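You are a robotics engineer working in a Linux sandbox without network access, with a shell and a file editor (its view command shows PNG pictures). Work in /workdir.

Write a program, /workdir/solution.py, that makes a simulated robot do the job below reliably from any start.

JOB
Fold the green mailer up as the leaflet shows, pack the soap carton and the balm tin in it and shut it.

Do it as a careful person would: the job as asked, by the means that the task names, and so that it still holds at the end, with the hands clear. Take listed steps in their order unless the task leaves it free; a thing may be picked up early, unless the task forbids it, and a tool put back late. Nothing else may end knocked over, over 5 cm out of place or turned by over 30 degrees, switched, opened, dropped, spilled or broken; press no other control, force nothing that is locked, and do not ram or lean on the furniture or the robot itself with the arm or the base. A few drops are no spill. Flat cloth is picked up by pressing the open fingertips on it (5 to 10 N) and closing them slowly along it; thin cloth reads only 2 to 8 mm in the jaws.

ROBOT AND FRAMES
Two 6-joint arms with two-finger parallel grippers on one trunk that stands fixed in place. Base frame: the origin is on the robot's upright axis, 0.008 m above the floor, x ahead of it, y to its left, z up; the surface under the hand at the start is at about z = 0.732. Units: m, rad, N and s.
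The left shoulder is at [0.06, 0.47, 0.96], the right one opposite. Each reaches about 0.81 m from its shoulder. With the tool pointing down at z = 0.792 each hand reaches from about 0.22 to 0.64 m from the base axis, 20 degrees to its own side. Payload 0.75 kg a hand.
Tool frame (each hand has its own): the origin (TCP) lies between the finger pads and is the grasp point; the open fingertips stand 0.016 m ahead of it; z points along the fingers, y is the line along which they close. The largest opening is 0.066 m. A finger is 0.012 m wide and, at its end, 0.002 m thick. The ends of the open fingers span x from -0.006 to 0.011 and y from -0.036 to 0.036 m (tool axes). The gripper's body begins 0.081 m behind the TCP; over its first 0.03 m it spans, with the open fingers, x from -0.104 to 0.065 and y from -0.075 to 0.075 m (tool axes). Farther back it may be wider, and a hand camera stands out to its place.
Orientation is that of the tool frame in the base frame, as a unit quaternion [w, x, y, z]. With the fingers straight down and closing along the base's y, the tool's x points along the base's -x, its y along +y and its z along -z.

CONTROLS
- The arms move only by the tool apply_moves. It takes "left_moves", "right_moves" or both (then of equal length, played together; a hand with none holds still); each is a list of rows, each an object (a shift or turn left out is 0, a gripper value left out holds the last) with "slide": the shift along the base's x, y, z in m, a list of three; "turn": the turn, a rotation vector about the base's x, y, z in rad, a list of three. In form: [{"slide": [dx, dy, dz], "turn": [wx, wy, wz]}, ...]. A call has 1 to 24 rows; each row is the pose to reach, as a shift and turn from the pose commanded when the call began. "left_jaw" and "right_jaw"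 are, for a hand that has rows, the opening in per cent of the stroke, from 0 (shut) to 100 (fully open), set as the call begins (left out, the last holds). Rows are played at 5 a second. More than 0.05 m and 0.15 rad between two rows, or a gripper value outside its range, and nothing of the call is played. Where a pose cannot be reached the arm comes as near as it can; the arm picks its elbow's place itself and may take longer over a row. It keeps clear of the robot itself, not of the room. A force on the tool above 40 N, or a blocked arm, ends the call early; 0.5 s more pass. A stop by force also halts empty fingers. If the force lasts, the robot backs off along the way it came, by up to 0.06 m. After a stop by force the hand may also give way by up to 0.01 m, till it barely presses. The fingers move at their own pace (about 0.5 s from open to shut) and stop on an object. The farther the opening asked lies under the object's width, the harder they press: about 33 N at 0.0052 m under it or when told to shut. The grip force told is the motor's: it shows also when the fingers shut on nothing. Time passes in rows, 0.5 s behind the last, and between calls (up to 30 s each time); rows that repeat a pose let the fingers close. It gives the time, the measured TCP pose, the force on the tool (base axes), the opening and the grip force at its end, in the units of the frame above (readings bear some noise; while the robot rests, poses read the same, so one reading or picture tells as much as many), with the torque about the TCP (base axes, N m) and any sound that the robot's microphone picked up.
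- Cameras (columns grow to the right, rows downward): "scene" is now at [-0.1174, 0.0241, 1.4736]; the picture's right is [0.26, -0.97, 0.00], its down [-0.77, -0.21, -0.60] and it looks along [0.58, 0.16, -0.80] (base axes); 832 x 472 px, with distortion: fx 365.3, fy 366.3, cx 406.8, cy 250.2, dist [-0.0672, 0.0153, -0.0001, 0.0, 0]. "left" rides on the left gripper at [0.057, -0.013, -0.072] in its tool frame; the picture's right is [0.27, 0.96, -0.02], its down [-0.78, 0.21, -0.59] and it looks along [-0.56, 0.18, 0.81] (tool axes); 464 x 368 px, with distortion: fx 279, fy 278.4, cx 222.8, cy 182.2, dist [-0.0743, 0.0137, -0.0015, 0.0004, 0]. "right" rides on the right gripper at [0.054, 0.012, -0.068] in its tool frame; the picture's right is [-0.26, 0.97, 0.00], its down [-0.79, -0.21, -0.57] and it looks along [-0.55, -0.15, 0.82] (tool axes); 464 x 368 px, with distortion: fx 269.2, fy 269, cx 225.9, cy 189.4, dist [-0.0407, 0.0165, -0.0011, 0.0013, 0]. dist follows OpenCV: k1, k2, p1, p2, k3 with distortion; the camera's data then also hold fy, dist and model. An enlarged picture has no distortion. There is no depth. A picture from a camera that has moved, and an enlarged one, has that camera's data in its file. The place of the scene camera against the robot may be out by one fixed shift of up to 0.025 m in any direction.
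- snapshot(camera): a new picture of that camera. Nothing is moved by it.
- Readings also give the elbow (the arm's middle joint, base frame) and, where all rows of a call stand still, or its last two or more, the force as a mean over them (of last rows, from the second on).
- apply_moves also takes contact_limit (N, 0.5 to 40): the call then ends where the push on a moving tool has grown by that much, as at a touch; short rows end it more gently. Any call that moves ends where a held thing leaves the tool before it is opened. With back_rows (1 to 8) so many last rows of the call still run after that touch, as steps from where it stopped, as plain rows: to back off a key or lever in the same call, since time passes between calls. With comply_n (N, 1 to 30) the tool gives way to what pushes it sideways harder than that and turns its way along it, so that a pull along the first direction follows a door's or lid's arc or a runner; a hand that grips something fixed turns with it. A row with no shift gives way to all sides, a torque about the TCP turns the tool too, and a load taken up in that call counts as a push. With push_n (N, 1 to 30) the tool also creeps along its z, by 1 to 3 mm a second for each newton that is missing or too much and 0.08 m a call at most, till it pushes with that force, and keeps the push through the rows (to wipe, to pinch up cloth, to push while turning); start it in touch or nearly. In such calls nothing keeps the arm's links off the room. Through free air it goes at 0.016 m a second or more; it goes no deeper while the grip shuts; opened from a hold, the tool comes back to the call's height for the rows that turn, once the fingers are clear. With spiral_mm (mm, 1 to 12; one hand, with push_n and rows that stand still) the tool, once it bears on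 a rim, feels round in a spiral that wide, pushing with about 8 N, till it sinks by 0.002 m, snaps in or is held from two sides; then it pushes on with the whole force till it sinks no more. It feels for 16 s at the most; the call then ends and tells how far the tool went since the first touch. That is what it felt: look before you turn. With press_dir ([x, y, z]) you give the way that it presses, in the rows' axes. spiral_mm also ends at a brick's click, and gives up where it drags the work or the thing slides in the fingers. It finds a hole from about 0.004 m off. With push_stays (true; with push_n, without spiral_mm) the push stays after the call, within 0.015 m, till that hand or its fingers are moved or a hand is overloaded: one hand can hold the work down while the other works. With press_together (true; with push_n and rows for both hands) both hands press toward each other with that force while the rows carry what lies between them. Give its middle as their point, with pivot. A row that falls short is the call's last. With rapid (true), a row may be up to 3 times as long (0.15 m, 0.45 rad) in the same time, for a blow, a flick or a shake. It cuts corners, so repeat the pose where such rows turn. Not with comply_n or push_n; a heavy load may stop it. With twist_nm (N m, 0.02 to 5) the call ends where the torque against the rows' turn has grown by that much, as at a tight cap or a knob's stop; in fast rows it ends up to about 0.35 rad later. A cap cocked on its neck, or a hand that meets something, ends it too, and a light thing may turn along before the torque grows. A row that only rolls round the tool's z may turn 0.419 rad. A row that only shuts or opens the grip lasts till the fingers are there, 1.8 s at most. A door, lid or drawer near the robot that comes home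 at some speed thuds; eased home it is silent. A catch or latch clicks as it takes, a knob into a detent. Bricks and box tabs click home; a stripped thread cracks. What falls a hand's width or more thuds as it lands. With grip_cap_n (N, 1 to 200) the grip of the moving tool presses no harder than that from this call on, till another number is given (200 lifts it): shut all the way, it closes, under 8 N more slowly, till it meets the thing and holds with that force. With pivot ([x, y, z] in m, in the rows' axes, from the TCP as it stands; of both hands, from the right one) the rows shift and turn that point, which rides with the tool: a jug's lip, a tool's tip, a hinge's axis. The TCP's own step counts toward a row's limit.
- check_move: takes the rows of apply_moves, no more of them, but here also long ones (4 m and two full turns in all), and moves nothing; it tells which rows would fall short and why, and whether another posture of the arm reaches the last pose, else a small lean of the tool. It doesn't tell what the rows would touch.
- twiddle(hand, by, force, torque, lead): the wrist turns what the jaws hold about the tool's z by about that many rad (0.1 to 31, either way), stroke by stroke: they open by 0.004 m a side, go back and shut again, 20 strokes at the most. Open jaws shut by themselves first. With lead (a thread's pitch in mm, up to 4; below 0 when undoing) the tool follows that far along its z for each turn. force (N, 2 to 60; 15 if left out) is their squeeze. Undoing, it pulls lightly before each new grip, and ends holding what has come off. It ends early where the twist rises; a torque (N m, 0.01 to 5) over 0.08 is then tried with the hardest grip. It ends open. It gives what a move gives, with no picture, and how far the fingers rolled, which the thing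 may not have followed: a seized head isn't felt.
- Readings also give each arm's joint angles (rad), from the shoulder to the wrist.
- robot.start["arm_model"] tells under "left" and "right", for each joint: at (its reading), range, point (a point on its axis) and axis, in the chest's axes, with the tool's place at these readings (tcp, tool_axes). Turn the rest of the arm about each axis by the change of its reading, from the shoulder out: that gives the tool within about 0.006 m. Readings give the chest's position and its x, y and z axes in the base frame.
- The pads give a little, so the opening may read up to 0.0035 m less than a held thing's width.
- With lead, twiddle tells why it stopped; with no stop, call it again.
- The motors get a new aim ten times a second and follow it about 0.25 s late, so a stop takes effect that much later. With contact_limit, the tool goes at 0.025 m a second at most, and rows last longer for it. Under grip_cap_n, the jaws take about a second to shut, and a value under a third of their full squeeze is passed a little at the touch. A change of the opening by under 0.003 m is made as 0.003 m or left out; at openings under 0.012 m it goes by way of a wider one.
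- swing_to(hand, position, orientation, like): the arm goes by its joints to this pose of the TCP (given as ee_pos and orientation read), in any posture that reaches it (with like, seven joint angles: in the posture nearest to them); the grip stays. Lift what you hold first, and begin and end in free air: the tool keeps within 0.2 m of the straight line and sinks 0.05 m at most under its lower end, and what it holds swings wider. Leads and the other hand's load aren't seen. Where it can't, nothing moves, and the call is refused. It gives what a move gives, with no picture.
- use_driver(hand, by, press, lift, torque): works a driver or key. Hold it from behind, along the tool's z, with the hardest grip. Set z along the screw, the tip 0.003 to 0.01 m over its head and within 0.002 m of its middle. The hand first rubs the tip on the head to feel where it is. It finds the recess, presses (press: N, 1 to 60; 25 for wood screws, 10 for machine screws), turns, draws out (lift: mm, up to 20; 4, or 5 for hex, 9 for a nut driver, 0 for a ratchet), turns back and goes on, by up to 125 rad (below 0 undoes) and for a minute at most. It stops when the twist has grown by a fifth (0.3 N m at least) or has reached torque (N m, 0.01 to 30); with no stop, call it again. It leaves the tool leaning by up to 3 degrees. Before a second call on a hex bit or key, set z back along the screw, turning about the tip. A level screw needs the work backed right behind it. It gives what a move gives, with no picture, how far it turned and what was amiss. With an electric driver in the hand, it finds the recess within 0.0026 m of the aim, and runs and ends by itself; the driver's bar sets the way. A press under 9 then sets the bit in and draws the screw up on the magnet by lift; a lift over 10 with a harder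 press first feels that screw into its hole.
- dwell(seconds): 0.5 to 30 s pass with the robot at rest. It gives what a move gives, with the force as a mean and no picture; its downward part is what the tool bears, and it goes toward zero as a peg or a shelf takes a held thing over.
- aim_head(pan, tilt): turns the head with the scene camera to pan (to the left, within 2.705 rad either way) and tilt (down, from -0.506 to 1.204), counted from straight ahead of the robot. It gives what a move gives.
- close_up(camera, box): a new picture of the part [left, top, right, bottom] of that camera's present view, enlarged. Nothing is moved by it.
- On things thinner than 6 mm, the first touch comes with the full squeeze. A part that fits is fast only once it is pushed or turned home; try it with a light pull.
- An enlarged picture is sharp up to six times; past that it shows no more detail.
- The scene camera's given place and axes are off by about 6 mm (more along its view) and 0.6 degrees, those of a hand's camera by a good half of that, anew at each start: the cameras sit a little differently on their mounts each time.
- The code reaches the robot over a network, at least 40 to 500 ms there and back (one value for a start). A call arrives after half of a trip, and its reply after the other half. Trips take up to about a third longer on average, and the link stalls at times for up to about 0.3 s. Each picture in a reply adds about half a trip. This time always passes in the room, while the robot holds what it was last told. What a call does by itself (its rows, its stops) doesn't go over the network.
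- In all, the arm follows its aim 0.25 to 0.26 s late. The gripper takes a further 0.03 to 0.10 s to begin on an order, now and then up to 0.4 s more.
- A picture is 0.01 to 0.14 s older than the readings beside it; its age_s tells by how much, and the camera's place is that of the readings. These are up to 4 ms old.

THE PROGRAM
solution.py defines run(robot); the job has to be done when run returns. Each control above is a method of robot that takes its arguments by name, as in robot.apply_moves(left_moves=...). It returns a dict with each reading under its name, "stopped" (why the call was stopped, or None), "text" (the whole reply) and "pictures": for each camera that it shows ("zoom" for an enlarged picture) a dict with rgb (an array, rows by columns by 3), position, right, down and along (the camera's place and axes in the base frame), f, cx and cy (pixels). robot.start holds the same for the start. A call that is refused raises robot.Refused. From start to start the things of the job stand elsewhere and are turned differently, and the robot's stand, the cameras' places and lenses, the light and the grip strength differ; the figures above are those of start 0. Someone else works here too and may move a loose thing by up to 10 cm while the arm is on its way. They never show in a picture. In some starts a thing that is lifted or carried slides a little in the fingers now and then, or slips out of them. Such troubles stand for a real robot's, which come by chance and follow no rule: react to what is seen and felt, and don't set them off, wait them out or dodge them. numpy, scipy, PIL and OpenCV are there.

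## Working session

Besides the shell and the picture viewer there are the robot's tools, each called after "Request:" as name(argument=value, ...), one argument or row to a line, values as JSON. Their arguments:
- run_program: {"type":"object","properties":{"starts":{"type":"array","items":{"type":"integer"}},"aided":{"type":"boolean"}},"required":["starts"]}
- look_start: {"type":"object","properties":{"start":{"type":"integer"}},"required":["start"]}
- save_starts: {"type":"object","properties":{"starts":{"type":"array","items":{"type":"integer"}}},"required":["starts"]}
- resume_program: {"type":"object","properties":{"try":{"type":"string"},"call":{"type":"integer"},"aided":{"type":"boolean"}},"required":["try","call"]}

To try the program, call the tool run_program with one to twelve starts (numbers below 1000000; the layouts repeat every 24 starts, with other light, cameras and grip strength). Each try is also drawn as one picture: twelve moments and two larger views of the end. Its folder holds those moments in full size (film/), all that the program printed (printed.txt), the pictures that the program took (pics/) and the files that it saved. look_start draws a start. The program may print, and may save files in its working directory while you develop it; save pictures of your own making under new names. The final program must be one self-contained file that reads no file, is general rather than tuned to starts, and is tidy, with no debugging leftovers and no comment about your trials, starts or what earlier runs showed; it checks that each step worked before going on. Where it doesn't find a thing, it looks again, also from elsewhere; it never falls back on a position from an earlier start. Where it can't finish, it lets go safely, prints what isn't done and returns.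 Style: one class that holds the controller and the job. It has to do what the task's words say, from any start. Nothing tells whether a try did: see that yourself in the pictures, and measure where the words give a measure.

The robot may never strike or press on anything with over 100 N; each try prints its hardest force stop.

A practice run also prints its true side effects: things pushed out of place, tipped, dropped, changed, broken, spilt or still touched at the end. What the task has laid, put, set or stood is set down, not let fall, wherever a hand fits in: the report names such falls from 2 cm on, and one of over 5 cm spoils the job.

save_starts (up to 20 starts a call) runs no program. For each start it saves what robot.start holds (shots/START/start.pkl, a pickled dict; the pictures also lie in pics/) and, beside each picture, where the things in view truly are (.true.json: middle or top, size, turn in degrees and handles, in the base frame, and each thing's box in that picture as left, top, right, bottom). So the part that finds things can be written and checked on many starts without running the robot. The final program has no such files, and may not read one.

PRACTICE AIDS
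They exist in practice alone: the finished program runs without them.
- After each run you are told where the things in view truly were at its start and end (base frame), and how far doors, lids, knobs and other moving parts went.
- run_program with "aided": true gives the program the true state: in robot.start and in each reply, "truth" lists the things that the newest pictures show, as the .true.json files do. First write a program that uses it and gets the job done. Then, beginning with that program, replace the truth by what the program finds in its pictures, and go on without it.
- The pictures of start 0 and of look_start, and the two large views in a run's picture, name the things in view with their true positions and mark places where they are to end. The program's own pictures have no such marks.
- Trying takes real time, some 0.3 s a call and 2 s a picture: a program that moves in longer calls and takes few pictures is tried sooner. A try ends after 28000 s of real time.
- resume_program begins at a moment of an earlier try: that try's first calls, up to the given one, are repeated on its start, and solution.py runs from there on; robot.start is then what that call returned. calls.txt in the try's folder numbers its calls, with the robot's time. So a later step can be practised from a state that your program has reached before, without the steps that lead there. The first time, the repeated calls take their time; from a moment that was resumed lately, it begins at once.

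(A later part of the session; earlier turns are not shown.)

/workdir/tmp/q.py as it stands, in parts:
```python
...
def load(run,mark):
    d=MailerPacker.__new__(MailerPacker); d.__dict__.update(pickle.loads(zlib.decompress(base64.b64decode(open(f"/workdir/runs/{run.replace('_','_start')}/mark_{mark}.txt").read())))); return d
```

Request:
run_program(
  starts=[54,58,59,60,81,75],
  aided=true,
)

```text
start 54: the program ran to its end; ended at 1061 s after 456 calls; force stops 0; side effects: none; picture: runs/101_start54/film.png
truly, at the start (base frame, m): green mailer middle [0.312, 0.223, 0.744], turned -89.0 degrees; soap carton middle [0.3, -0.069, 0.761], turned 103.0 degrees; green mailer inside top [0.316, 0.223, 0.745], turned -89.0 degrees; balm tin middle [0.39, -0.097, 0.759], turned 86.0 degrees; green mailer left outer wall middle [0.311, 0.348, 0.744], turned to -0.0 degrees (shut 90.0, open 0.0); green mailer left wall top middle [0.311, 0.383, 0.744], turned to 0.0 degrees (shut 90.0, open 0.0); green mailer left back ear middle [0.398, 0.339, 0.744], turned to 0.0 degrees (shut 90.0, open 0.0); green mailer left inner wall middle [0.31, 0.417, 0.744], turned to 0.0 degrees (shut 90.0, open 0.0); green mailer left front ear middle [0.224, 0.337, 0.744], turned to -0.0 degrees (shut 90.0, open 0.0); green mailer back wall middle [0.4, 0.224, 0.744], turned to -0.0 degrees (shut 90.0, open 0.0); order board middle [0.338, -0.08, 0.746], turned -88.0 degrees; green mailer left lid wing middle [0.486, 0.33, 0.744], turned to 0.0 degrees (shut 90.0, open 0.0); green mailer front wall middle [0.224, 0.222, 0.744], turned to 0.0 degrees (shut 90.0, open 0.0); green mailer right inner wall middle [0.314, 0.029, 0.744], turned to 0.0 degrees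 (shut 90.0, open 0.0); green mailer lid middle [0.487, 0.225, 0.744], turned to -0.0 degrees (shut 90.0, open 0.0); green mailer right wall top middle [0.314, 0.063, 0.744], turned to 0.0 degrees (shut 90.0, open 0.0)
truly, at the end (base frame, m): green mailer middle [0.314, 0.106, 0.744], turned -93.0 degrees; soap carton middle [0.317, 0.14, 0.756], turned -4.0 degrees; green mailer inside top [0.318, 0.106, 0.745], turned -93.0 degrees; balm tin middle [0.316, 0.077, 0.754], turned -32.0 degrees; order board middle [0.338, -0.081, 0.746], turned -88.0 degrees; green mailer right wall top middle [0.31, 0.016, 0.807], turned to 80.5 degrees (shut 90.0, open 0.0); green mailer left wall top middle [0.318, 0.196, 0.807], turned to 81.8 degrees (shut 90.0, open 0.0); green mailer right outer wall middle [0.31, 0.013, 0.776], turned to 89.6 degrees (shut 90.0, open 0.0); green mailer right inner wall middle [0.31, 0.02, 0.777], turned to 98.7 degrees (shut 90.0, open 0.0); green mailer right lid wing middle [0.311, 0.024, 0.781], turned to 89.1 degrees (shut 90.0, open 0.0); green mailer right front ear middle [0.278, 0.018, 0.774], turned to 89.5 degrees (shut 90.0, open 0.0); green mailer left outer wall middle [0.318, 0.199, 0.776], turned to 89.6 degrees (shut 90.0, open 0.0); green mailer left inner wall middle [0.318, 0.192, 0.777], turned to 97.5 degrees (shut 90.0, open 0.0); green mailer left lid wing middle [0.319, 0.188, 0.781], turned to 89.1 degrees (shut 90.0, open 0.0); green mailer lid middle [0.314, 0.106, 0.805], turned to 91.1 degrees (shut 90.0, open 0.0); green mailer back wall middle [0.37, 0.103, 0.775], turned to 91.2 degrees (shut 90.0, open 0.0)
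truly, parts that move: green mailer left outer wall turns from 90 (shut) to 0 (open) degrees: -0 at the start, -0 to 90.4 on the way, 89.6 at the end; green mailer left wall top turns from 90 (shut) to 0 (open) degrees: 0 at the start, 0 to 99.2 on the way, 81.8 at the end; green mailer left back ear turns from 90 (shut) to 0 (open) degrees: 0 at the start, -1.4 to 143.6 on the way, 89.5 at the end; green mailer left inner wall turns from 90 (shut) to 0 (open) degrees: 0 at the start, -0.1 to 105.6 on the way, 97.5 at the end; green mailer left front ear turns from 90 (shut) to 0 (open) degrees: -0 at the start, -7.6 to 165.5 on the way, 89.5 at the end; green mailer back wall turns from 90 (shut) to 0 (open) degrees: -0 at the start, -0 to 135.9 on the way, 91.2 at the end; green mailer left lid wing turns from 90 (shut) to 0 (open) degrees: 0 at the start, -0.9 to 152.3 on the way, 89.1 at the end; green mailer front wall turns from 90 (shut) to 0 (open) degrees: 0 at the start, 0 to 140.1 on the way, 89.2 at the end

start 58: the program ran to its end; ended at 1190 s after 461 calls; force stops 0; side effects: none; picture: runs/101_start58/film.png
truly, at the start (base frame, m): green mailer middle [0.331, 0.165, 0.737], turned -88.0 degrees; soap carton middle [0.331, -0.12, 0.755], turned 168.0 degrees; green mailer inside top [0.335, 0.165, 0.738], turned -88.0 degrees; balm tin middle [0.357, -0.193, 0.754], turned -92.0 degrees; green mailer left back ear middle [0.414, 0.283, 0.737], turned to 0.0 degrees (shut 90.0, open 0.0); green mailer left lid wing middle [0.502, 0.275, 0.737], turned to 0.0 degrees (shut 90.0, open 0.0); green mailer left outer wall middle [0.327, 0.29, 0.737], turned to -0.0 degrees (shut 90.0, open 0.0); green mailer left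 wall top middle [0.326, 0.325, 0.737], turned to 0.0 degrees (shut 90.0, open 0.0); green mailer left inner wall middle [0.325, 0.359, 0.737], turned to 0.0 degrees (shut 90.0, open 0.0); green mailer back wall middle [0.419, 0.168, 0.737], turned to -0.0 degrees (shut 90.0, open 0.0); green mailer lid middle [0.505, 0.17, 0.737], turned to -0.0 degrees (shut 90.0, open 0.0); green mailer left front ear middle [0.241, 0.277, 0.737], turned to -0.0 degrees (shut 90.0, open 0.0); green mailer tuck flap middle [0.588, 0.173, 0.737], turned to -0.0 degrees (shut 90.0, open 0.0); order board middle [0.344, -0.174, 0.74], turned -168.0 degrees; green mailer right inner wall middle [0.337, -0.029, 0.737], turned to 0.0 degrees (shut 90.0, open 0.0); green mailer front wall middle [0.243, 0.163, 0.737], turned to 0.0 degrees (shut 90.0, open 0.0)
truly, at the end (base frame, m): green mailer middle [0.339, 0.107, 0.737], turned -92.0 degrees; soap carton middle [0.34, 0.139, 0.749], turned -3.0 degrees; green mailer inside top [0.343, 0.107, 0.738], turned -92.0 degrees; balm tin middle [0.339, 0.075, 0.748], turned 148.0 degrees; order board middle [0.349, -0.169, 0.74], turned -167.0 degrees; green mailer right wall top middle [0.336, 0.017, 0.801], turned to 80.2 degrees (shut 90.0, open 0.0); green mailer left wall top middle [0.342, 0.197, 0.801], turned to 81.8 degrees (shut 90.0, open 0.0); green mailer right outer wall middle [0.336, 0.014, 0.769], turned to 89.6 degrees (shut 90.0, open 0.0); green mailer left outer wall middle [0.343, 0.201, 0.769], turned to 89.6 degrees (shut 90.0, open 0.0); green mailer right inner wall middle [0.336, 0.021, 0.77], turned to 99.0 degrees (shut 90.0, open 0.0); green mailer right lid wing middle [0.337, 0.025, 0.775], turned to 89.2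 degrees (shut 90.0, open 0.0); green mailer right front ear middle [0.304, 0.018, 0.768], turned to 89.5 degrees (shut 90.0, open 0.0); green mailer left inner wall middle [0.342, 0.194, 0.77], turned to 97.5 degrees (shut 90.0, open 0.0); green mailer left lid wing middle [0.343, 0.189, 0.775], turned to 90.7 degrees (shut 90.0, open 0.0); green mailer lid middle [0.339, 0.107, 0.798], turned to 91.1 degrees (shut 90.0, open 0.0); green mailer back wall middle [0.395, 0.105, 0.769], turned to 91.2 degrees (shut 90.0, open 0.0)
truly, parts that move: green mailer left back ear turns from 90 (shut) to 0 (open) degrees: 0 at the start, -1.8 to 146.1 on the way, 89.5 at the end; green mailer left lid wing turns from 90 (shut) to 0 (open) degrees: 0 at the start, -0.1 to 152.6 on the way, 90.7 at the end; green mailer left outer wall turns from 90 (shut) to 0 (open) degrees: -0 at the start, -0 to 90.4 on the way, 89.6 at the end; green mailer left wall top turns from 90 (shut) to 0 (open) degrees: 0 at the start, 0 to 99.2 on the way, 81.8 at the end; green mailer left inner wall turns from 90 (shut) to 0 (open) degrees: 0 at the start, 0 to 107.9 on the way, 97.5 at the end; green mailer back wall turns from 90 (shut) to 0 (open) degrees: -0 at the start, -0 to 135.8 on the way, 91.2 at the end; green mailer lid turns from 90 (shut) to 0 (open) degrees: -0 at the start, -47.7 to 91.2 on the way, 91.1 at the end; green mailer left front ear turns from 90 (shut) to 0 (open) degrees: -0 at the start, -6.7 to 164.4 on the way, 89.5 at the end

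start 59: the program ran to its end; ended at 1045 s after 456 calls; force stops 0; side effects: none; picture: runs/101_start59/film.png
truly, at the start (base frame, m): green mailer middle [0.275, 0.033, 0.744], turned -94.0 degrees; soap carton middle [0.365, -0.319, 0.761], turned -160.0 degrees; green mailer inside top [0.279, 0.033, 0.746], turned -94.0 degrees; balm tin middle [0.283, -0.321, 0.761], turned -10.0 degrees; green mailer back wall middle [0.363, 0.027, 0.744], turned to -0.0 degrees (shut 90.0, open 0.0); green mailer right back ear middle [0.352, -0.088, 0.744], turned to 0.0 degrees (shut 90.0, open 0.0); green mailer lid middle [0.449, 0.02, 0.744], turned to -0.0 degrees (shut 90.0, open 0.0); green mailer right lid wing middle [0.441, -0.085, 0.744], turned to 0.0 degrees (shut 90.0, open 0.0); green mailer right outer wall middle [0.265, -0.091, 0.744], turned to -0.0 degrees (shut 90.0, open 0.0); green mailer left back ear middle [0.37, 0.141, 0.744], turned to 0.0 degrees (shut 90.0, open 0.0); green mailer right wall top middle [0.262, -0.126, 0.744], turned to 0.0 degrees (shut 90.0, open 0.0); green mailer left lid wing middle [0.457, 0.125, 0.744], turned to 0.0 degrees (shut 90.0, open 0.0); green mailer front wall middle [0.187, 0.04, 0.744], turned to 0.0 degrees (shut 90.0, open 0.0); green mailer left outer wall middle [0.284, 0.158, 0.744], turned to -0.0 degrees (shut 90.0, open 0.0); green mailer tuck flap middle [0.531, 0.014, 0.744], turned to -0.0 degrees (shut 90.0, open 0.0); green mailer right inner wall middle [0.26, -0.16, 0.744], turned to 0.0 degrees (shut 90.0, open 0.0)
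truly, at the end (base frame, m): green mailer middle [0.337, 0.1, 0.744], turned -90.0 degrees; soap carton middle [0.336, 0.136, 0.756], turned -2.0 degrees; green mailer inside top [0.341, 0.1, 0.746], turned -90.0 degrees; balm tin middle [0.337, 0.067, 0.755], turned 170.0 degrees; order board middle [0.336, -0.331, 0.747], turned 97.0 degrees; green mailer right wall top middle [0.338, 0.01, 0.808], turned to 80.3 degrees (shut 90.0, open 0.0); green mailer left wall top middle [0.337, 0.19, 0.808], turned to 83.2 degrees (shut 90.0, open 0.0); green mailer right outer wall middle [0.338, 0.007, 0.776], turned to 89.6 degrees (shut 90.0, open 0.0); green mailer right front ear middle [0.306, 0.01, 0.775], turned to 89.5 degrees (shut 90.0, open 0.0); green mailer right inner wall middle [0.338, 0.014, 0.777], turned to 98.9 degrees (shut 90.0, open 0.0); green mailer right lid wing middle [0.339, 0.018, 0.782], turned to 90.4 degrees (shut 90.0, open 0.0); green mailer left outer wall middle [0.337, 0.194, 0.776], turned to 89.6 degrees (shut 90.0, open 0.0); green mailer left inner wall middle [0.337, 0.186, 0.777], turned to 96.1 degrees (shut 90.0, open 0.0); green mailer left lid wing middle [0.338, 0.182, 0.782], turned to 90.4 degrees (shut 90.0, open 0.0); green mailer lid middle [0.338, 0.1, 0.805], turned to 91.2 degrees (shut 90.0, open 0.0); green mailer front wall middle [0.28, 0.1, 0.776], turned to 89.2 degrees (shut 90.0, open 0.0)
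truly, parts that move: green mailer back wall turns from 90 (shut) to 0 (open) degrees: -0 at the start, -0 to 136.1 on the way, 91.2 at the end; green mailer right back ear turns from 90 (shut) to 0 (open) degrees: 0 at the start, -3.1 to 150.2 on the way, 89.5 at the end; green mailer lid turns from 90 (shut) to 0 (open) degrees: -0 at the start, -47.8 to 91.2 on the way, 91.2 at the end; green mailer right lid wing turns from 90 (shut) to 0 (open) degrees: 0 at the start, -29.9 to 152.4 on the way, 90.4 at the end; green mailer right outer wall turns from 90 (shut) to 0 (open) degrees: -0 at the start, -0 to 90.4 on the way, 89.6 at the end; green mailer left back ear turns from 90 (shut) to 0 (open) degrees: 0 at the start, -2.2 to 143.7 on the way, 89.5 at the end; green mailer right wall top turns from 90 (shut) to 0 (open) degrees: 0 at the start, 0 to 92.2 on the way, 80.3 at the end; green mailer left lid wing turns from 90 (shut) to 0 (open) degrees: 0 at the start, -1.1 to 152.4 on the way, 90.4 at the end

start 60: the program ran to its end; ended at 1082 s after 463 calls; force stops 0; side effects: none; picture: runs/101_start60/film.png
truly, at the start (base frame, m): green mailer middle [0.358, 0.235, 0.736], turned -101.0 degrees; soap carton middle [0.508, -0.197, 0.752], turned 97.0 degrees; green mailer inside top [0.362, 0.234, 0.738], turned -101.0 degrees; balm tin middle [0.426, -0.168, 0.751], turned 14.0 degrees; green mailer back wall middle [0.445, 0.217, 0.736], turned to -0.0 degrees (shut 90.0, open 0.0); green mailer right outer wall middle [0.334, 0.112, 0.736], turned to -0.0 degrees (shut 90.0, open 0.0); green mailer front wall middle [0.272, 0.252, 0.736], turned to 0.0 degrees (shut 90.0, open 0.0); green mailer right back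 ear middle [0.421, 0.105, 0.736], turned to 0.0 degrees (shut 90.0, open 0.0); green mailer right wall top middle [0.327, 0.078, 0.736], turned to 0.0 degrees (shut 90.0, open 0.0); green mailer right front ear middle [0.251, 0.139, 0.736], turned to -0.0 degrees (shut 90.0, open 0.0); green mailer right inner wall middle [0.32, 0.044, 0.736], turned to 0.0 degrees (shut 90.0, open 0.0); green mailer left outer wall middle [0.383, 0.357, 0.736], turned to -0.0 degrees (shut 90.0, open 0.0); green mailer lid middle [0.529, 0.201, 0.736], turned to -0.0 degrees (shut 90.0, open 0.0); green mailer left back ear middle [0.466, 0.331, 0.736], turned to 0.0 degrees (shut 90.0, open 0.0); green mailer right lid wing middle [0.509, 0.097, 0.736], turned to 0.0 degrees (shut 90.0, open 0.0); green mailer left front ear middle [0.296, 0.365, 0.736], turned to -0.0 degrees (shut 90.0, open 0.0)
truly, at the end (base frame, m): green mailer middle [0.33, 0.108, 0.736], turned -92.0 degrees; soap carton middle [0.335, 0.143, 0.747], turned -2.0 degrees; green mailer inside top [0.334, 0.108, 0.738], turned -92.0 degrees; balm tin middle [0.331, 0.077, 0.746], turned -107.0 degrees; order board middle [0.471, -0.178, 0.738], turned 60.0 degrees; green mailer right wall top middle [0.326, 0.018, 0.8], turned to 80.3 degrees (shut 90.0, open 0.0); green mailer left wall top middle [0.334, 0.199, 0.8], turned to 82.7 degrees (shut 90.0, open 0.0); green mailer right outer wall middle [0.326, 0.015, 0.768], turned to 89.6 degrees (shut 90.0, open 0.0); green mailer right inner wall middle [0.326, 0.022, 0.769], turned to 99.0 degrees (shut 90.0, open 0.0); green mailer right lid wing middle [0.327, 0.026, 0.774], turned to 89.5 degrees (shut 90.0, open 0.0); green mailer left outer wall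 middle [0.334, 0.202, 0.768], turned to 89.6 degrees (shut 90.0, open 0.0); green mailer right front ear middle [0.294, 0.02, 0.767], turned to 89.5 degrees (shut 90.0, open 0.0); green mailer left inner wall middle [0.334, 0.195, 0.769], turned to 96.6 degrees (shut 90.0, open 0.0); green mailer left lid wing middle [0.335, 0.191, 0.774], turned to 89.1 degrees (shut 90.0, open 0.0); green mailer lid middle [0.33, 0.108, 0.797], turned to 91.1 degrees (shut 90.0, open 0.0); green mailer back wall middle [0.386, 0.106, 0.768], turned to 91.2 degrees (shut 90.0, open 0.0)
truly, parts that move: green mailer back wall turns from 90 (shut) to 0 (open) degrees: -0 at the start, -0 to 135.9 on the way, 91.2 at the end; green mailer right outer wall turns from 90 (shut) to 0 (open) degrees: -0 at the start, -0.2 to 90.4 on the way, 89.6 at the end; green mailer front wall turns from 90 (shut) to 0 (open) degrees: 0 at the start, 0 to 140.1 on the way, 89.2 at the end; green mailer right back ear turns from 90 (shut) to 0 (open) degrees: 0 at the start, -3.6 to 148.1 on the way, 89.5 at the end; green mailer right wall top turns from 90 (shut) to 0 (open) degrees: 0 at the start, 0 to 92.6 on the way, 80.3 at the end; green mailer right front ear turns from 90 (shut) to 0 (open) degrees: -0 at the start, -7.7 to 149.6 on the way, 89.5 at the end; green mailer right inner wall turns from 90 (shut) to 0 (open) degrees: 0 at the start, 0 to 103.1 on the way, 99 at the end; green mailer left outer wall turns from 90 (shut) to 0 (open) degrees: -0 at the start, -0 to 90.4 on the way, 89.6 at the end

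start 81: the program ran to its end; ended at 1121 s after 450 calls; force stops 0; side effects: none; picture: runs/101_start81/film.png
truly, at the start (base frame, m): green mailer middle [0.271, 0.209, 0.743], turned -75.0 degrees; soap carton middle [0.464, -0.076, 0.76], turned -17.0 degrees; green mailer inside top [0.275, 0.21, 0.744], turned -75.0 degrees; balm tin middle [0.374, -0.089, 0.759], turned 91.0 degrees; green mailer left lid wing middle [0.412, 0.357, 0.743], turned to 0.0 degrees (shut 90.0, open 0.0); green mailer tuck flap middle [0.519, 0.277, 0.743], turned to -0.0 degrees (shut 90.0, open 0.0); green mailer lid middle [0.439, 0.255, 0.743], turned to -0.0 degrees (shut 90.0, open 0.0); green mailer left back ear middle [0.324, 0.343, 0.743], turned to 0.0 degrees (shut 90.0, open 0.0); mailer leaflet middle [0.704, 0.266, 0.874], turned -92.0 degrees; green mailer back wall middle [0.356, 0.232, 0.743], turned to -0.0 degrees (shut 90.0, open 0.0); green mailer right inner wall middle [0.322, 0.022, 0.743], turned to 0.0 degrees (shut 90.0, open 0.0); green mailer right lid wing middle [0.467, 0.154, 0.743], turned to 0.0 degrees (shut 90.0, open 0.0); green mailer right wall top middle [0.313, 0.055, 0.743], turned to 0.0 degrees (shut 90.0, open 0.0); green mailer right outer wall middle [0.304, 0.088, 0.743], turned to -0.0 degrees (shut 90.0, open 0.0); green mailer left outer wall middle [0.238, 0.329, 0.743], turned to -0.0 degrees (shut 90.0, open 0.0); green mailer right front ear middle [0.218, 0.075, 0.743], turned to -0.0 degrees (shut 90.0, open 0.0)
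truly, at the end (base frame, m): green mailer middle [0.334, 0.104, 0.743], turned -92.0 degrees; soap carton middle [0.332, 0.139, 0.755], turned -2.0 degrees; green mailer inside top [0.338, 0.104, 0.744], turned -92.0 degrees; balm tin middle [0.336, 0.073, 0.754], turned -24.0 degrees; order board middle [0.449, -0.079, 0.745], turned 89.0 degrees; green mailer right wall top middle [0.331, 0.014, 0.806], turned to 80.1 degrees (shut 90.0, open 0.0); green mailer left wall top middle [0.337, 0.194, 0.806], turned to 82.1 degrees (shut 90.0, open 0.0); green mailer right outer wall middle [0.331, 0.011, 0.775], turned to 89.6 degrees (shut 90.0, open 0.0); green mailer right inner wall middle [0.331, 0.018, 0.776], turned to 99.1 degrees (shut 90.0, open 0.0); green mailer right front ear middle [0.299, 0.015, 0.773], turned to 89.5 degrees (shut 90.0, open 0.0); green mailer right lid wing middle [0.332, 0.022, 0.78], turned to 90.1 degrees (shut 90.0, open 0.0); green mailer left outer wall middle [0.337, 0.197, 0.775], turned to 89.6 degrees (shut 90.0, open 0.0); green mailer left inner wall middle [0.337, 0.19, 0.776], turned to 97.2 degrees (shut 90.0, open 0.0); green mailer left lid wing middle [0.337, 0.186, 0.78], turned to 89.9 degrees (shut 90.0, open 0.0); green mailer lid middle [0.334, 0.104, 0.804], turned to 91.2 degrees (shut 90.0, open 0.0); green mailer back wall middle [0.39, 0.102, 0.774], turned to 91.2 degrees (shut 90.0, open 0.0)
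truly, parts that move: green mailer left lid wing turns from 90 (shut) to 0 (open) degrees: 0 at the start, -0.4 to 151.4 on the way, 89.9 at the end; green mailer tuck flap turns from 90 (shut) to 0 (open) degrees: -0 at the start, -7.1 to 138.9 on the way, 88.4 at the end; green mailer lid turns from 90 (shut) to 0 (open) degrees: -0 at the start, -47.9 to 91.2 on the way, 91.2 at the end; green mailer left back ear turns from 90 (shut) to 0 (open) degrees: 0 at the start, -1.3 to 141.7 on the way, 89.5 at the end; green mailer back wall turns from 90 (shut) to 0 (open) degrees: -0 at the start, -0 to 136.1 on the way, 91.2 at the end; green mailer right inner wall turns from 90 (shut) to 0 (open) degrees: 0 at the start, 0 to 110.2 on the way, 99.1 at the end; green mailer right lid wing turns from 90 (shut) to 0 (open) degrees: 0 at the start, -29.2 to 151.8 on the way, 90.1 at the end; green mailer right wall top turns from 90 (shut) to 0 (open) degrees: 0 at the start, 0 to 92.4 on the way, 80.1 at the end

start 75: the program ran to its end; ended at 993 s after 446 calls; force stops 0; side effects: none; picture: runs/101_start75/film.png
truly, at the start (base frame, m): green mailer middle [0.297, 0.154, 0.738], turned -77.0 degrees; soap carton middle [0.519, -0.045, 0.753], turned -124.0 degrees; green mailer inside top [0.301, 0.155, 0.739], turned -77.0 degrees; balm tin middle [0.6, -0.1, 0.753], turned -105.0 degrees; green mailer left lid wing middle [0.443, 0.298, 0.738], turned to 0.0 degrees (shut 90.0, open 0.0); green mailer left back ear middle [0.355, 0.286, 0.738], turned to 0.0 degrees (shut 90.0, open 0.0); green mailer right inner wall middle [0.343, -0.034, 0.738], turned to 0.0 degrees (shut 90.0, open 0.0); green mailer lid middle [0.467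, 0.195, 0.738], turned to -0.0 degrees (shut 90.0, open 0.0); green mailer back wall middle [0.383, 0.175, 0.738], turned to -0.0 degrees (shut 90.0, open 0.0); green mailer left outer wall middle [0.268, 0.276, 0.738], turned to -0.0 degrees (shut 90.0, open 0.0); green mailer right wall top middle [0.335, -0.001, 0.738], turned to 0.0 degrees (shut 90.0, open 0.0); green mailer left wall top middle [0.26, 0.31, 0.738], turned to 0.0 degrees (shut 90.0, open 0.0); green mailer left inner wall middle [0.252, 0.343, 0.738], turned to 0.0 degrees (shut 90.0, open 0.0); green mailer tuck flap middle [0.548, 0.214, 0.738], turned to -0.0 degrees (shut 90.0, open 0.0); mailer leaflet middle [0.635, 0.392, 0.869], turned -61.0 degrees; green mailer right outer wall middle [0.327, 0.033, 0.738], turned to -0.0 degrees (shut 90.0, open 0.0)
truly, at the end (base frame, m): green mailer middle [0.33, 0.103, 0.738], turned -94.0 degrees; soap carton middle [0.333, 0.138, 0.749], turned 173.0 degrees; green mailer inside top [0.334, 0.102, 0.739], turned -94.0 degrees; balm tin middle [0.331, 0.07, 0.749], turned -123.0 degrees; green mailer right wall top middle [0.323, 0.013, 0.802], turned to 80.1 degrees (shut 90.0, open 0.0); green mailer left wall top middle [0.336, 0.193, 0.802], turned to 82.3 degrees (shut 90.0, open 0.0); green mailer right outer wall middle [0.323, 0.009, 0.77], turned to 89.6 degrees (shut 90.0, open 0.0); green mailer left outer wall middle [0.337, 0.196, 0.77], turned to 89.6 degrees (shut 90.0, open 0.0); green mailer right inner wall middle [0.324, 0.016, 0.771], turned to 99.2 degrees (shut 90.0, open 0.0); mailer leaflet middle [0.643, 0.394, 0.869], turned -62.0 degrees; green mailer right lid wing middle [0.325, 0.02, 0.775], turned to 89.1 degrees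 (shut 90.0, open 0.0); green mailer right front ear middle [0.291, 0.015, 0.769], turned to 89.5 degrees (shut 90.0, open 0.0); green mailer left inner wall middle [0.336, 0.189, 0.771], turned to 97.0 degrees (shut 90.0, open 0.0); green mailer left lid wing middle [0.337, 0.184, 0.776], turned to 89.7 degrees (shut 90.0, open 0.0); order board middle [0.55, -0.053, 0.74], turned -123.0 degrees; green mailer lid middle [0.33, 0.103, 0.799], turned to 91.1 degrees (shut 90.0, open 0.0)
truly, parts that move: green mailer left lid wing turns from 90 (shut) to 0 (open) degrees: 0 at the start, 0 to 151.3 on the way, 89.7 at the end; green mailer left back ear turns from 90 (shut) to 0 (open) degrees: 0 at the start, -2.4 to 139.5 on the way, 89.5 at the end; green mailer right inner wall turns from 90 (shut) to 0 (open) degrees: 0 at the start, 0 to 109.6 on the way, 99.2 at the end; green mailer lid turns from 90 (shut) to 0 (open) degrees: -0 at the start, -45.6 to 91.2 on the way, 91.1 at the end; green mailer back wall turns from 90 (shut) to 0 (open) degrees: -0 at the start, -0.1 to 136.2 on the way, 91.2 at the end; green mailer left outer wall turns from 90 (shut) to 0 (open) degrees: -0 at the start, -0 to 90.4 on the way, 89.6 at the end; green mailer right wall top turns from 90 (shut) to 0 (open) degrees: 0 at the start, 0 to 91.4 on the way, 80.1 at the end; green mailer left wall top turns from 90 (shut) to 0 (open) degrees: 0 at the start, -0.1 to 99.2 on the way, 82.3 at the end
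```

```bash
cd /workdir && ./rs 101 14; for d in runs/101*; do echo $d $(grep ' lift_flap ' $d/log.txt | wc -l); done; python3 - <<'E'
import glob,json
for s in range(14):
    seen={}
    for k in (0,24,48,72,96):
        for f in glob.glob(f'shots/{s+k}/pics/*.true.json'):
            T=json.load(open(f)); T=T if isinstance(T,list) else T.get('things',T)
            for t in T:
                if t['name'] in('order board','mailer leaflet','green mailer'): seen[t['name'][:6]]=([round(1000*c) for c in t['centre'][:2]],t['yaw'],[round(1000*c) for c in t['size']] if s==3 else '')
    print(s,sorted(seen.items()))
E
```

```text
## runs/101_start54 456 ===== shut
272 lock_side !heard: click, click
304 lock_side !heard: click, click
456  ! The mailer is folded, packed and shut.
## runs/101_start58 461 ===== shut
183  !tight bend rq1 0.03
199  !tight jaws rq1 0.03
275 lock_side !heard: click, click
309 jaws !heard: click, click
344  !moved order board [0.344, -0.173, 0.74] [0.349, -0.169, 0.74] -167.0
461  ! The mailer is folded, packed and shut.
## runs/101_start59 456 ===== shut
276 lock_side !heard: click, click
304 roll_side !heard: click, click
304 roll_side !heard: click, click
341  !moved order board [0.335, -0.326, 0.747] [0.336, -0.331, 0.747] 97.0
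357 hand !NOFIT 23/37 [0. 0. 0.]
456  ! The mailer is folded, packed and shut.
## runs/101_start60 463 ===== shut
8 hand !NOFIT 0/0 [0. 0. 0.]
279 lock_side !heard: click, click
307  !heard in swing_to ['heard: click, click']
463  ! The mailer is folded, packed and shut.
## runs/101_start75 446 ===== shut
244  !tight bend rq1 -0.01
264 lock_side !heard: click, click
292 roll_side !heard: click, click
292 roll_side !heard: click, click
303  !moved mailer leaflet [0.635, 0.392, 0.869] [0.643, 0.394, 0.869] -62.0
365 hand !NOFIT 42/77 [0. 0. 0.]
446  ! The mailer is folded, packed and shut.
## runs/101_start81 450 ===== shut
264 lock_side !heard: click, click
299 lock_side !heard: click, click
333  !moved order board [0.442, -0.082, 0.745] [0.449, -0.079, 0.745] 89.0
450  ! The mailer is folded, packed and shut.
runs/101_start54 43
runs/101_start58 44
runs/101_start59 43
runs/101_start60 50
runs/101_start75 44
runs/101_start81 44
0 [('green ', ([363, 258], -64.0, '')), ('order ', ([377, -89], -105.0, ''))]
1 [('green ', ([377, 41], -134.0, '')), ('order ', ([376, -323], -40.0, ''))]
2 [('green ', ([323, 132], -61.0, '')), ('order ', ([317, -177], -123.0, ''))]
3 [('green ', ([297, 154], -77.0, [186, 113, 3])), ('mailer', ([635, 392], -61.0, [420, 193, 265]))]
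4 [('green ', ([341, 190], -110.0, '')), ('order ', ([404, -157], -98.0, ''))]
5 [('green ', ([331, -8], -118.0, '')), ('order ', ([271, -326], -105.0, ''))]
6 [('green ', ([312, 223], -89.0, '')), ('order ', ([338, -80], -88.0, ''))]
7 [('green ', ([459, 202], -61.0, '')), ('order ', ([535, -184], -64.0, ''))]
8 [('green ', ([295, 204], -49.0, '')), ('order ', ([373, -207], 23.0, ''))]
9 [('green ', ([271, 209], -75.0, '')), ('mailer', ([704, 266], -92.0, '')), ('order ', ([442, -82], 90.0, ''))]
10 [('green ', ([331, 165], -88.0, '')), ('order ', ([344, -174], -168.0, ''))]
11 [('green ', ([275, 33], -94.0, '')), ('order ', ([335, -325], 96.0, ''))]
12 [('green ', ([358, 235], -101.0, '')), ('order ', ([471, -178], 60.0, ''))]
13 [('green ', ([251, 177], -100.0, '')), ('order ', ([414, -124], -159.0, ''))]
```

```bash
cd /workdir && ./mkfinal && cp solution.py tmp/final_102.py
```

```text
1285 solution.py
```

Request:
run_program(
  starts=[14,15,16,17,18,19,20,21,22,23],
)

```text
start 14: the program ran to its end; ended at 1142 s after 474 calls; force stops 0; side effects: none; picture: runs/102_start14/film.png
truly, at the start (base frame, m): green mailer middle [0.333, 0.215, 0.74], turned -68.0 degrees; soap carton middle [0.441, -0.183, 0.757], turned -122.0 degrees; green mailer inside top [0.337, 0.217, 0.741], turned -68.0 degrees; balm tin middle [0.511, -0.113, 0.756], turned 68.0 degrees; green mailer back wall middle [0.415, 0.248, 0.74], turned to -0.0 degrees (shut 90.0, open 0.0); green mailer left outer wall middle [0.287, 0.332, 0.74], turned to -0.0 degrees (shut 90.0, open 0.0); green mailer front wall middle [0.252, 0.183, 0.74], turned to 0.0 degrees (shut 90.0, open 0.0); green mailer left back ear middle [0.371, 0.354, 0.74], turned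 to 0.0 degrees (shut 90.0, open 0.0); green mailer left wall top middle [0.274, 0.364, 0.74], turned to 0.0 degrees (shut 90.0, open 0.0); green mailer left front ear middle [0.21, 0.29, 0.74], turned to -0.0 degrees (shut 90.0, open 0.0); green mailer right outer wall middle [0.379, 0.099, 0.74], turned to -0.0 degrees (shut 90.0, open 0.0); green mailer right back ear middle [0.456, 0.14, 0.74], turned to 0.0 degrees (shut 90.0, open 0.0); green mailer lid middle [0.496, 0.28, 0.74], turned to -0.0 degrees (shut 90.0, open 0.0); green mailer right front ear middle [0.295, 0.077, 0.74], turned to -0.0 degrees (shut 90.0, open 0.0); green mailer left lid wing middle [0.457, 0.378, 0.74], turned to 0.0 degrees (shut 90.0, open 0.0); green mailer left inner wall middle [0.262, 0.396, 0.74], turned to 0.0 degrees (shut 90.0, open 0.0)
truly, at the end (base frame, m): green mailer middle [0.343, 0.109, 0.74], turned -94.0 degrees; soap carton middle [0.343, 0.143, 0.752], turned -5.0 degrees; green mailer inside top [0.347, 0.109, 0.741], turned -94.0 degrees; balm tin middle [0.338, 0.076, 0.75], turned -32.0 degrees; order board middle [0.481, -0.152, 0.743], turned -33.0 degrees; green mailer right wall top middle [0.338, 0.019, 0.803], turned to 80.8 degrees (shut 90.0, open 0.0); green mailer left wall top middle [0.349, 0.199, 0.803], turned to 81.7 degrees (shut 90.0, open 0.0); green mailer right outer wall middle [0.338, 0.016, 0.772], turned to 89.6 degrees (shut 90.0, open 0.0); green mailer right inner wall middle [0.338, 0.023, 0.773], turned to 98.5 degrees (shut 90.0, open 0.0); green mailer right lid wing middle [0.339, 0.027, 0.777], turned to 89.1 degrees (shut 90.0, open 0.0); green mailer left outer wall middle [0.349, 0.203, 0.772], turned to 89.6 degrees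 (shut 90.0, open 0.0); green mailer right front ear middle [0.306, 0.021, 0.77], turned to 89.5 degrees (shut 90.0, open 0.0); green mailer left inner wall middle [0.349, 0.195, 0.773], turned to 97.6 degrees (shut 90.0, open 0.0); green mailer left lid wing middle [0.349, 0.191, 0.777], turned to 89.3 degrees (shut 90.0, open 0.0); green mailer lid middle [0.344, 0.109, 0.801], turned to 91.1 degrees (shut 90.0, open 0.0); green mailer back wall middle [0.399, 0.106, 0.772], turned to 91.2 degrees (shut 90.0, open 0.0)
truly, parts that move: green mailer back wall turns from 90 (shut) to 0 (open) degrees: -0 at the start, -0 to 135.9 on the way, 91.2 at the end; green mailer left outer wall turns from 90 (shut) to 0 (open) degrees: -0 at the start, -0 to 90 on the way, 89.6 at the end; green mailer front wall turns from 90 (shut) to 0 (open) degrees: 0 at the start, 0 to 139.7 on the way, 89.2 at the end; green mailer left back ear turns from 90 (shut) to 0 (open) degrees: 0 at the start, -2 to 141.9 on the way, 89.5 at the end; green mailer left wall top turns from 90 (shut) to 0 (open) degrees: 0 at the start, -0.1 to 99.1 on the way, 81.7 at the end; green mailer left front ear turns from 90 (shut) to 0 (open) degrees: -0 at the start, -6.7 to 154.5 on the way, 89.5 at the end; green mailer right outer wall turns from 90 (shut) to 0 (open) degrees: -0 at the start, -0.6 to 90.4 on the way, 89.6 at the end; green mailer right back ear turns from 90 (shut) to 0 (open) degrees: 0 at the start, -3.7 to 148.4 on the way, 89.5 at the end
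Could not pack the soap carton: row 7 steps farther than a row can; nothing moved
The mailer is folded, packed and shut.

start 15: the program ran to its end; ended at 1076 s after 453 calls; force stops 0; side effects: none; picture: runs/102_start15/film.png
truly, at the start (base frame, m): green mailer middle [0.305, 0.161, 0.732], turned -102.0 degrees; soap carton middle [0.301, -0.204, 0.748], turned 67.0 degrees; green mailer inside top [0.309, 0.161, 0.734], turned -102.0 degrees; balm tin middle [0.399, -0.21, 0.747], turned 133.0 degrees; green mailer back wall middle [0.391, 0.143, 0.732], turned to -0.0 degrees (shut 90.0, open 0.0); green mailer left back ear middle [0.414, 0.255, 0.732], turned to 0.0 degrees (shut 90.0, open 0.0); green mailer lid middle [0.475, 0.124, 0.732], turned to -0.0 degrees (shut 90.0, open 0.0); order board middle [0.335, -0.205, 0.735], turned -103.0 degrees; green mailer left outer wall middle [0.331, 0.284, 0.732], turned to -0.0 degrees (shut 90.0, open 0.0); green mailer left lid wing middle [0.498, 0.227, 0.732], turned to 0.0 degrees (shut 90.0, open 0.0); green mailer right back ear middle [0.365, 0.031, 0.732], turned to 0.0 degrees (shut 90.0, open 0.0); green mailer left wall top middle [0.339, 0.318, 0.732], turned to 0.0 degrees (shut 90.0, open 0.0); green mailer front wall middle [0.219, 0.18, 0.732], turned to 0.0 degrees (shut 90.0, open 0.0); green mailer right outer wall middle [0.278, 0.039, 0.732], turned to -0.0 degrees (shut 90.0, open 0.0); green mailer right lid wing middle [0.453, 0.021, 0.732], turned to 0.0 degrees (shut 90.0, open 0.0); green mailer right inner wall middle [0.264, -0.028, 0.732], turned to 0.0 degrees (shut 90.0, open 0.0)
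truly, at the end (base frame, m): green mailer middle [0.337, 0.106, 0.732], turned -90.0 degrees; soap carton middle [0.336, 0.138, 0.744], turned 180.0 degrees; green mailer inside top [0.341, 0.106, 0.734], turned -90.0 degrees; balm tin middle [0.34, 0.073, 0.742], turned 11.0 degrees; order board middle [0.334, -0.208, 0.735], turned -104.0 degrees; green mailer right wall top middle [0.337, 0.016, 0.796], turned to 79.8 degrees (shut 90.0, open 0.0); green mailer left wall top middle [0.337, 0.196, 0.796], turned to 81.2 degrees (shut 90.0, open 0.0); green mailer right outer wall middle [0.337, 0.013, 0.764], turned to 89.6 degrees (shut 90.0, open 0.0); green mailer right front ear middle [0.305, 0.016, 0.763], turned to 89.5 degrees (shut 90.0, open 0.0); green mailer right inner wall middle [0.337, 0.02, 0.766], turned to 99.5 degrees (shut 90.0, open 0.0); green mailer left outer wall middle [0.337, 0.2, 0.764], turned to 89.6 degrees (shut 90.0, open 0.0); green mailer right lid wing middle [0.338, 0.024, 0.77], turned to 90.3 degrees (shut 90.0, open 0.0); green mailer left inner wall middle [0.337, 0.193, 0.766], turned to 98.1 degrees (shut 90.0, open 0.0); green mailer left lid wing middle [0.338, 0.188, 0.77], turned to 90.1 degrees (shut 90.0, open 0.0); green mailer lid middle [0.338, 0.106, 0.793], turned to 91.1 degrees (shut 90.0, open 0.0); green mailer front wall middle [0.28, 0.106, 0.764], turned to 89.2 degrees (shut 90.0, open 0.0)
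truly, parts that move: green mailer back wall turns from 90 (shut) to 0 (open) degrees: -0 at the start, -0.1 to 135.8 on the way, 91.2 at the end; green mailer left back ear turns from 90 (shut) to 0 (open) degrees: 0 at the start, -1.9 to 146.1 on the way, 89.5 at the end; green mailer lid turns from 90 (shut) to 0 (open) degrees: -0 at the start, -46.8 to 91.2 on the way, 91.1 at the end; green mailer left outer wall turns from 90 (shut) to 0 (open) degrees: -0 at the start, -0 to 90.4 on the way, 89.6 at the end; green mailer left lid wing turns from 90 (shut) to 0 (open) degrees: 0 at the start, -1 to 151.7 on the way, 90.1 at the end; green mailer right back ear turns from 90 (shut) to 0 (open) degrees: 0 at the start, -4.1 to 147.4 on the way, 89.5 at the end; green mailer left wall top turns from 90 (shut) to 0 (open) degrees: 0 at the start, 0 to 99.1 on the way, 81.2 at the end; green mailer front wall turns from 90 (shut) to 0 (open) degrees: 0 at the start, 0 to 139.8 on the way, 89.2 at the end
The mailer is folded, packed and shut.

start 16: the program ran to its end; ended at 1189 s after 470 calls; force stops 0; side effects: none; picture: runs/102_start16/film.png
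truly, at the start (base frame, m): green mailer middle [0.317, 0.138, 0.745], turned -88.0 degrees; soap carton middle [0.443, -0.218, 0.762], turned -112.0 degrees; green mailer inside top [0.321, 0.138, 0.747], turned -88.0 degrees; balm tin middle [0.443, -0.133, 0.761], turned -22.0 degrees; green mailer back wall middle [0.405, 0.141, 0.745], turned to -0.0 degrees (shut 90.0, open 0.0); green mailer front wall middle [0.229, 0.135, 0.745], turned to 0.0 degrees (shut 90.0, open 0.0); green mailer left outer wall middle [0.313, 0.263, 0.745], turned to -0.0 degrees (shut 90.0, open 0.0); green mailer left back ear middle [0.4, 0.256, 0.745], turned to 0.0 degrees (shut 90.0, open 0.0); green mailer left front ear middle [0.227, 0.25, 0.745], turned to -0.0 degrees (shut 90.0, open 0.0); green mailer right inner wall middle [0.324, -0.056, 0.745], turned to 0.0 degrees (shut 90.0, open 0.0); green mailer right outer wall middle [0.321, 0.013, 0.745], turned to -0.0 degrees (shut 90.0, open 0.0); green mailer left wall top middle [0.312, 0.298, 0.745], turned to 0.0 degrees (shut 90.0, open 0.0); order board middle [0.444, -0.18, 0.748], turned -12.0 degrees; green mailer right back ear middle [0.408, 0.026, 0.745], turned to 0.0 degrees (shut 90.0, open 0.0); green mailer right front ear middle [0.234, 0.02, 0.745], turned to -0.0 degrees (shut 90.0, open 0.0); green mailer right wall top middle [0.323, -0.022, 0.745], turned to 0.0 degrees (shut 90.0, open 0.0)
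truly, at the end (base frame, m): green mailer middle [0.33, 0.108, 0.745], turned -92.0 degrees; soap carton middle [0.33, 0.141, 0.757], turned -4.0 degrees; green mailer inside top [0.334, 0.108, 0.747], turned -92.0 degrees; balm tin middle [0.332, 0.072, 0.756], turned -138.0 degrees; order board middle [0.451, -0.179, 0.748], turned -13.0 degrees; green mailer right wall top middle [0.326, 0.018, 0.809], turned to 81.1 degrees (shut 90.0, open 0.0); green mailer left wall top middle [0.333, 0.198, 0.809], turned to 82.2 degrees (shut 90.0, open 0.0); green mailer right outer wall middle [0.326, 0.014, 0.777], turned to 89.6 degrees (shut 90.0, open 0.0); green mailer left outer wall middle [0.333, 0.201, 0.777], turned to 89.6 degrees (shut 90.0, open 0.0); green mailer right inner wall middle [0.326, 0.021, 0.778], turned to 98.1 degrees (shut 90.0, open 0.0); green mailer right lid wing middle [0.327, 0.025, 0.783], turned to 89.1 degrees (shut 90.0, open 0.0); green mailer right front ear middle [0.294, 0.019, 0.776], turned to 89.5 degrees (shut 90.0, open 0.0); green mailer left inner wall middle [0.333, 0.194, 0.778], turned to 97.1 degrees (shut 90.0, open 0.0); green mailer left lid wing middle [0.334, 0.19, 0.783], turned to 89.1 degrees (shut 90.0, open 0.0); green mailer lid middle [0.33, 0.108, 0.806], turned to 91.1 degrees (shut 90.0, open 0.0); green mailer back wall middle [0.385, 0.106, 0.777], turned to 91.2 degrees (shut 90.0, open 0.0)
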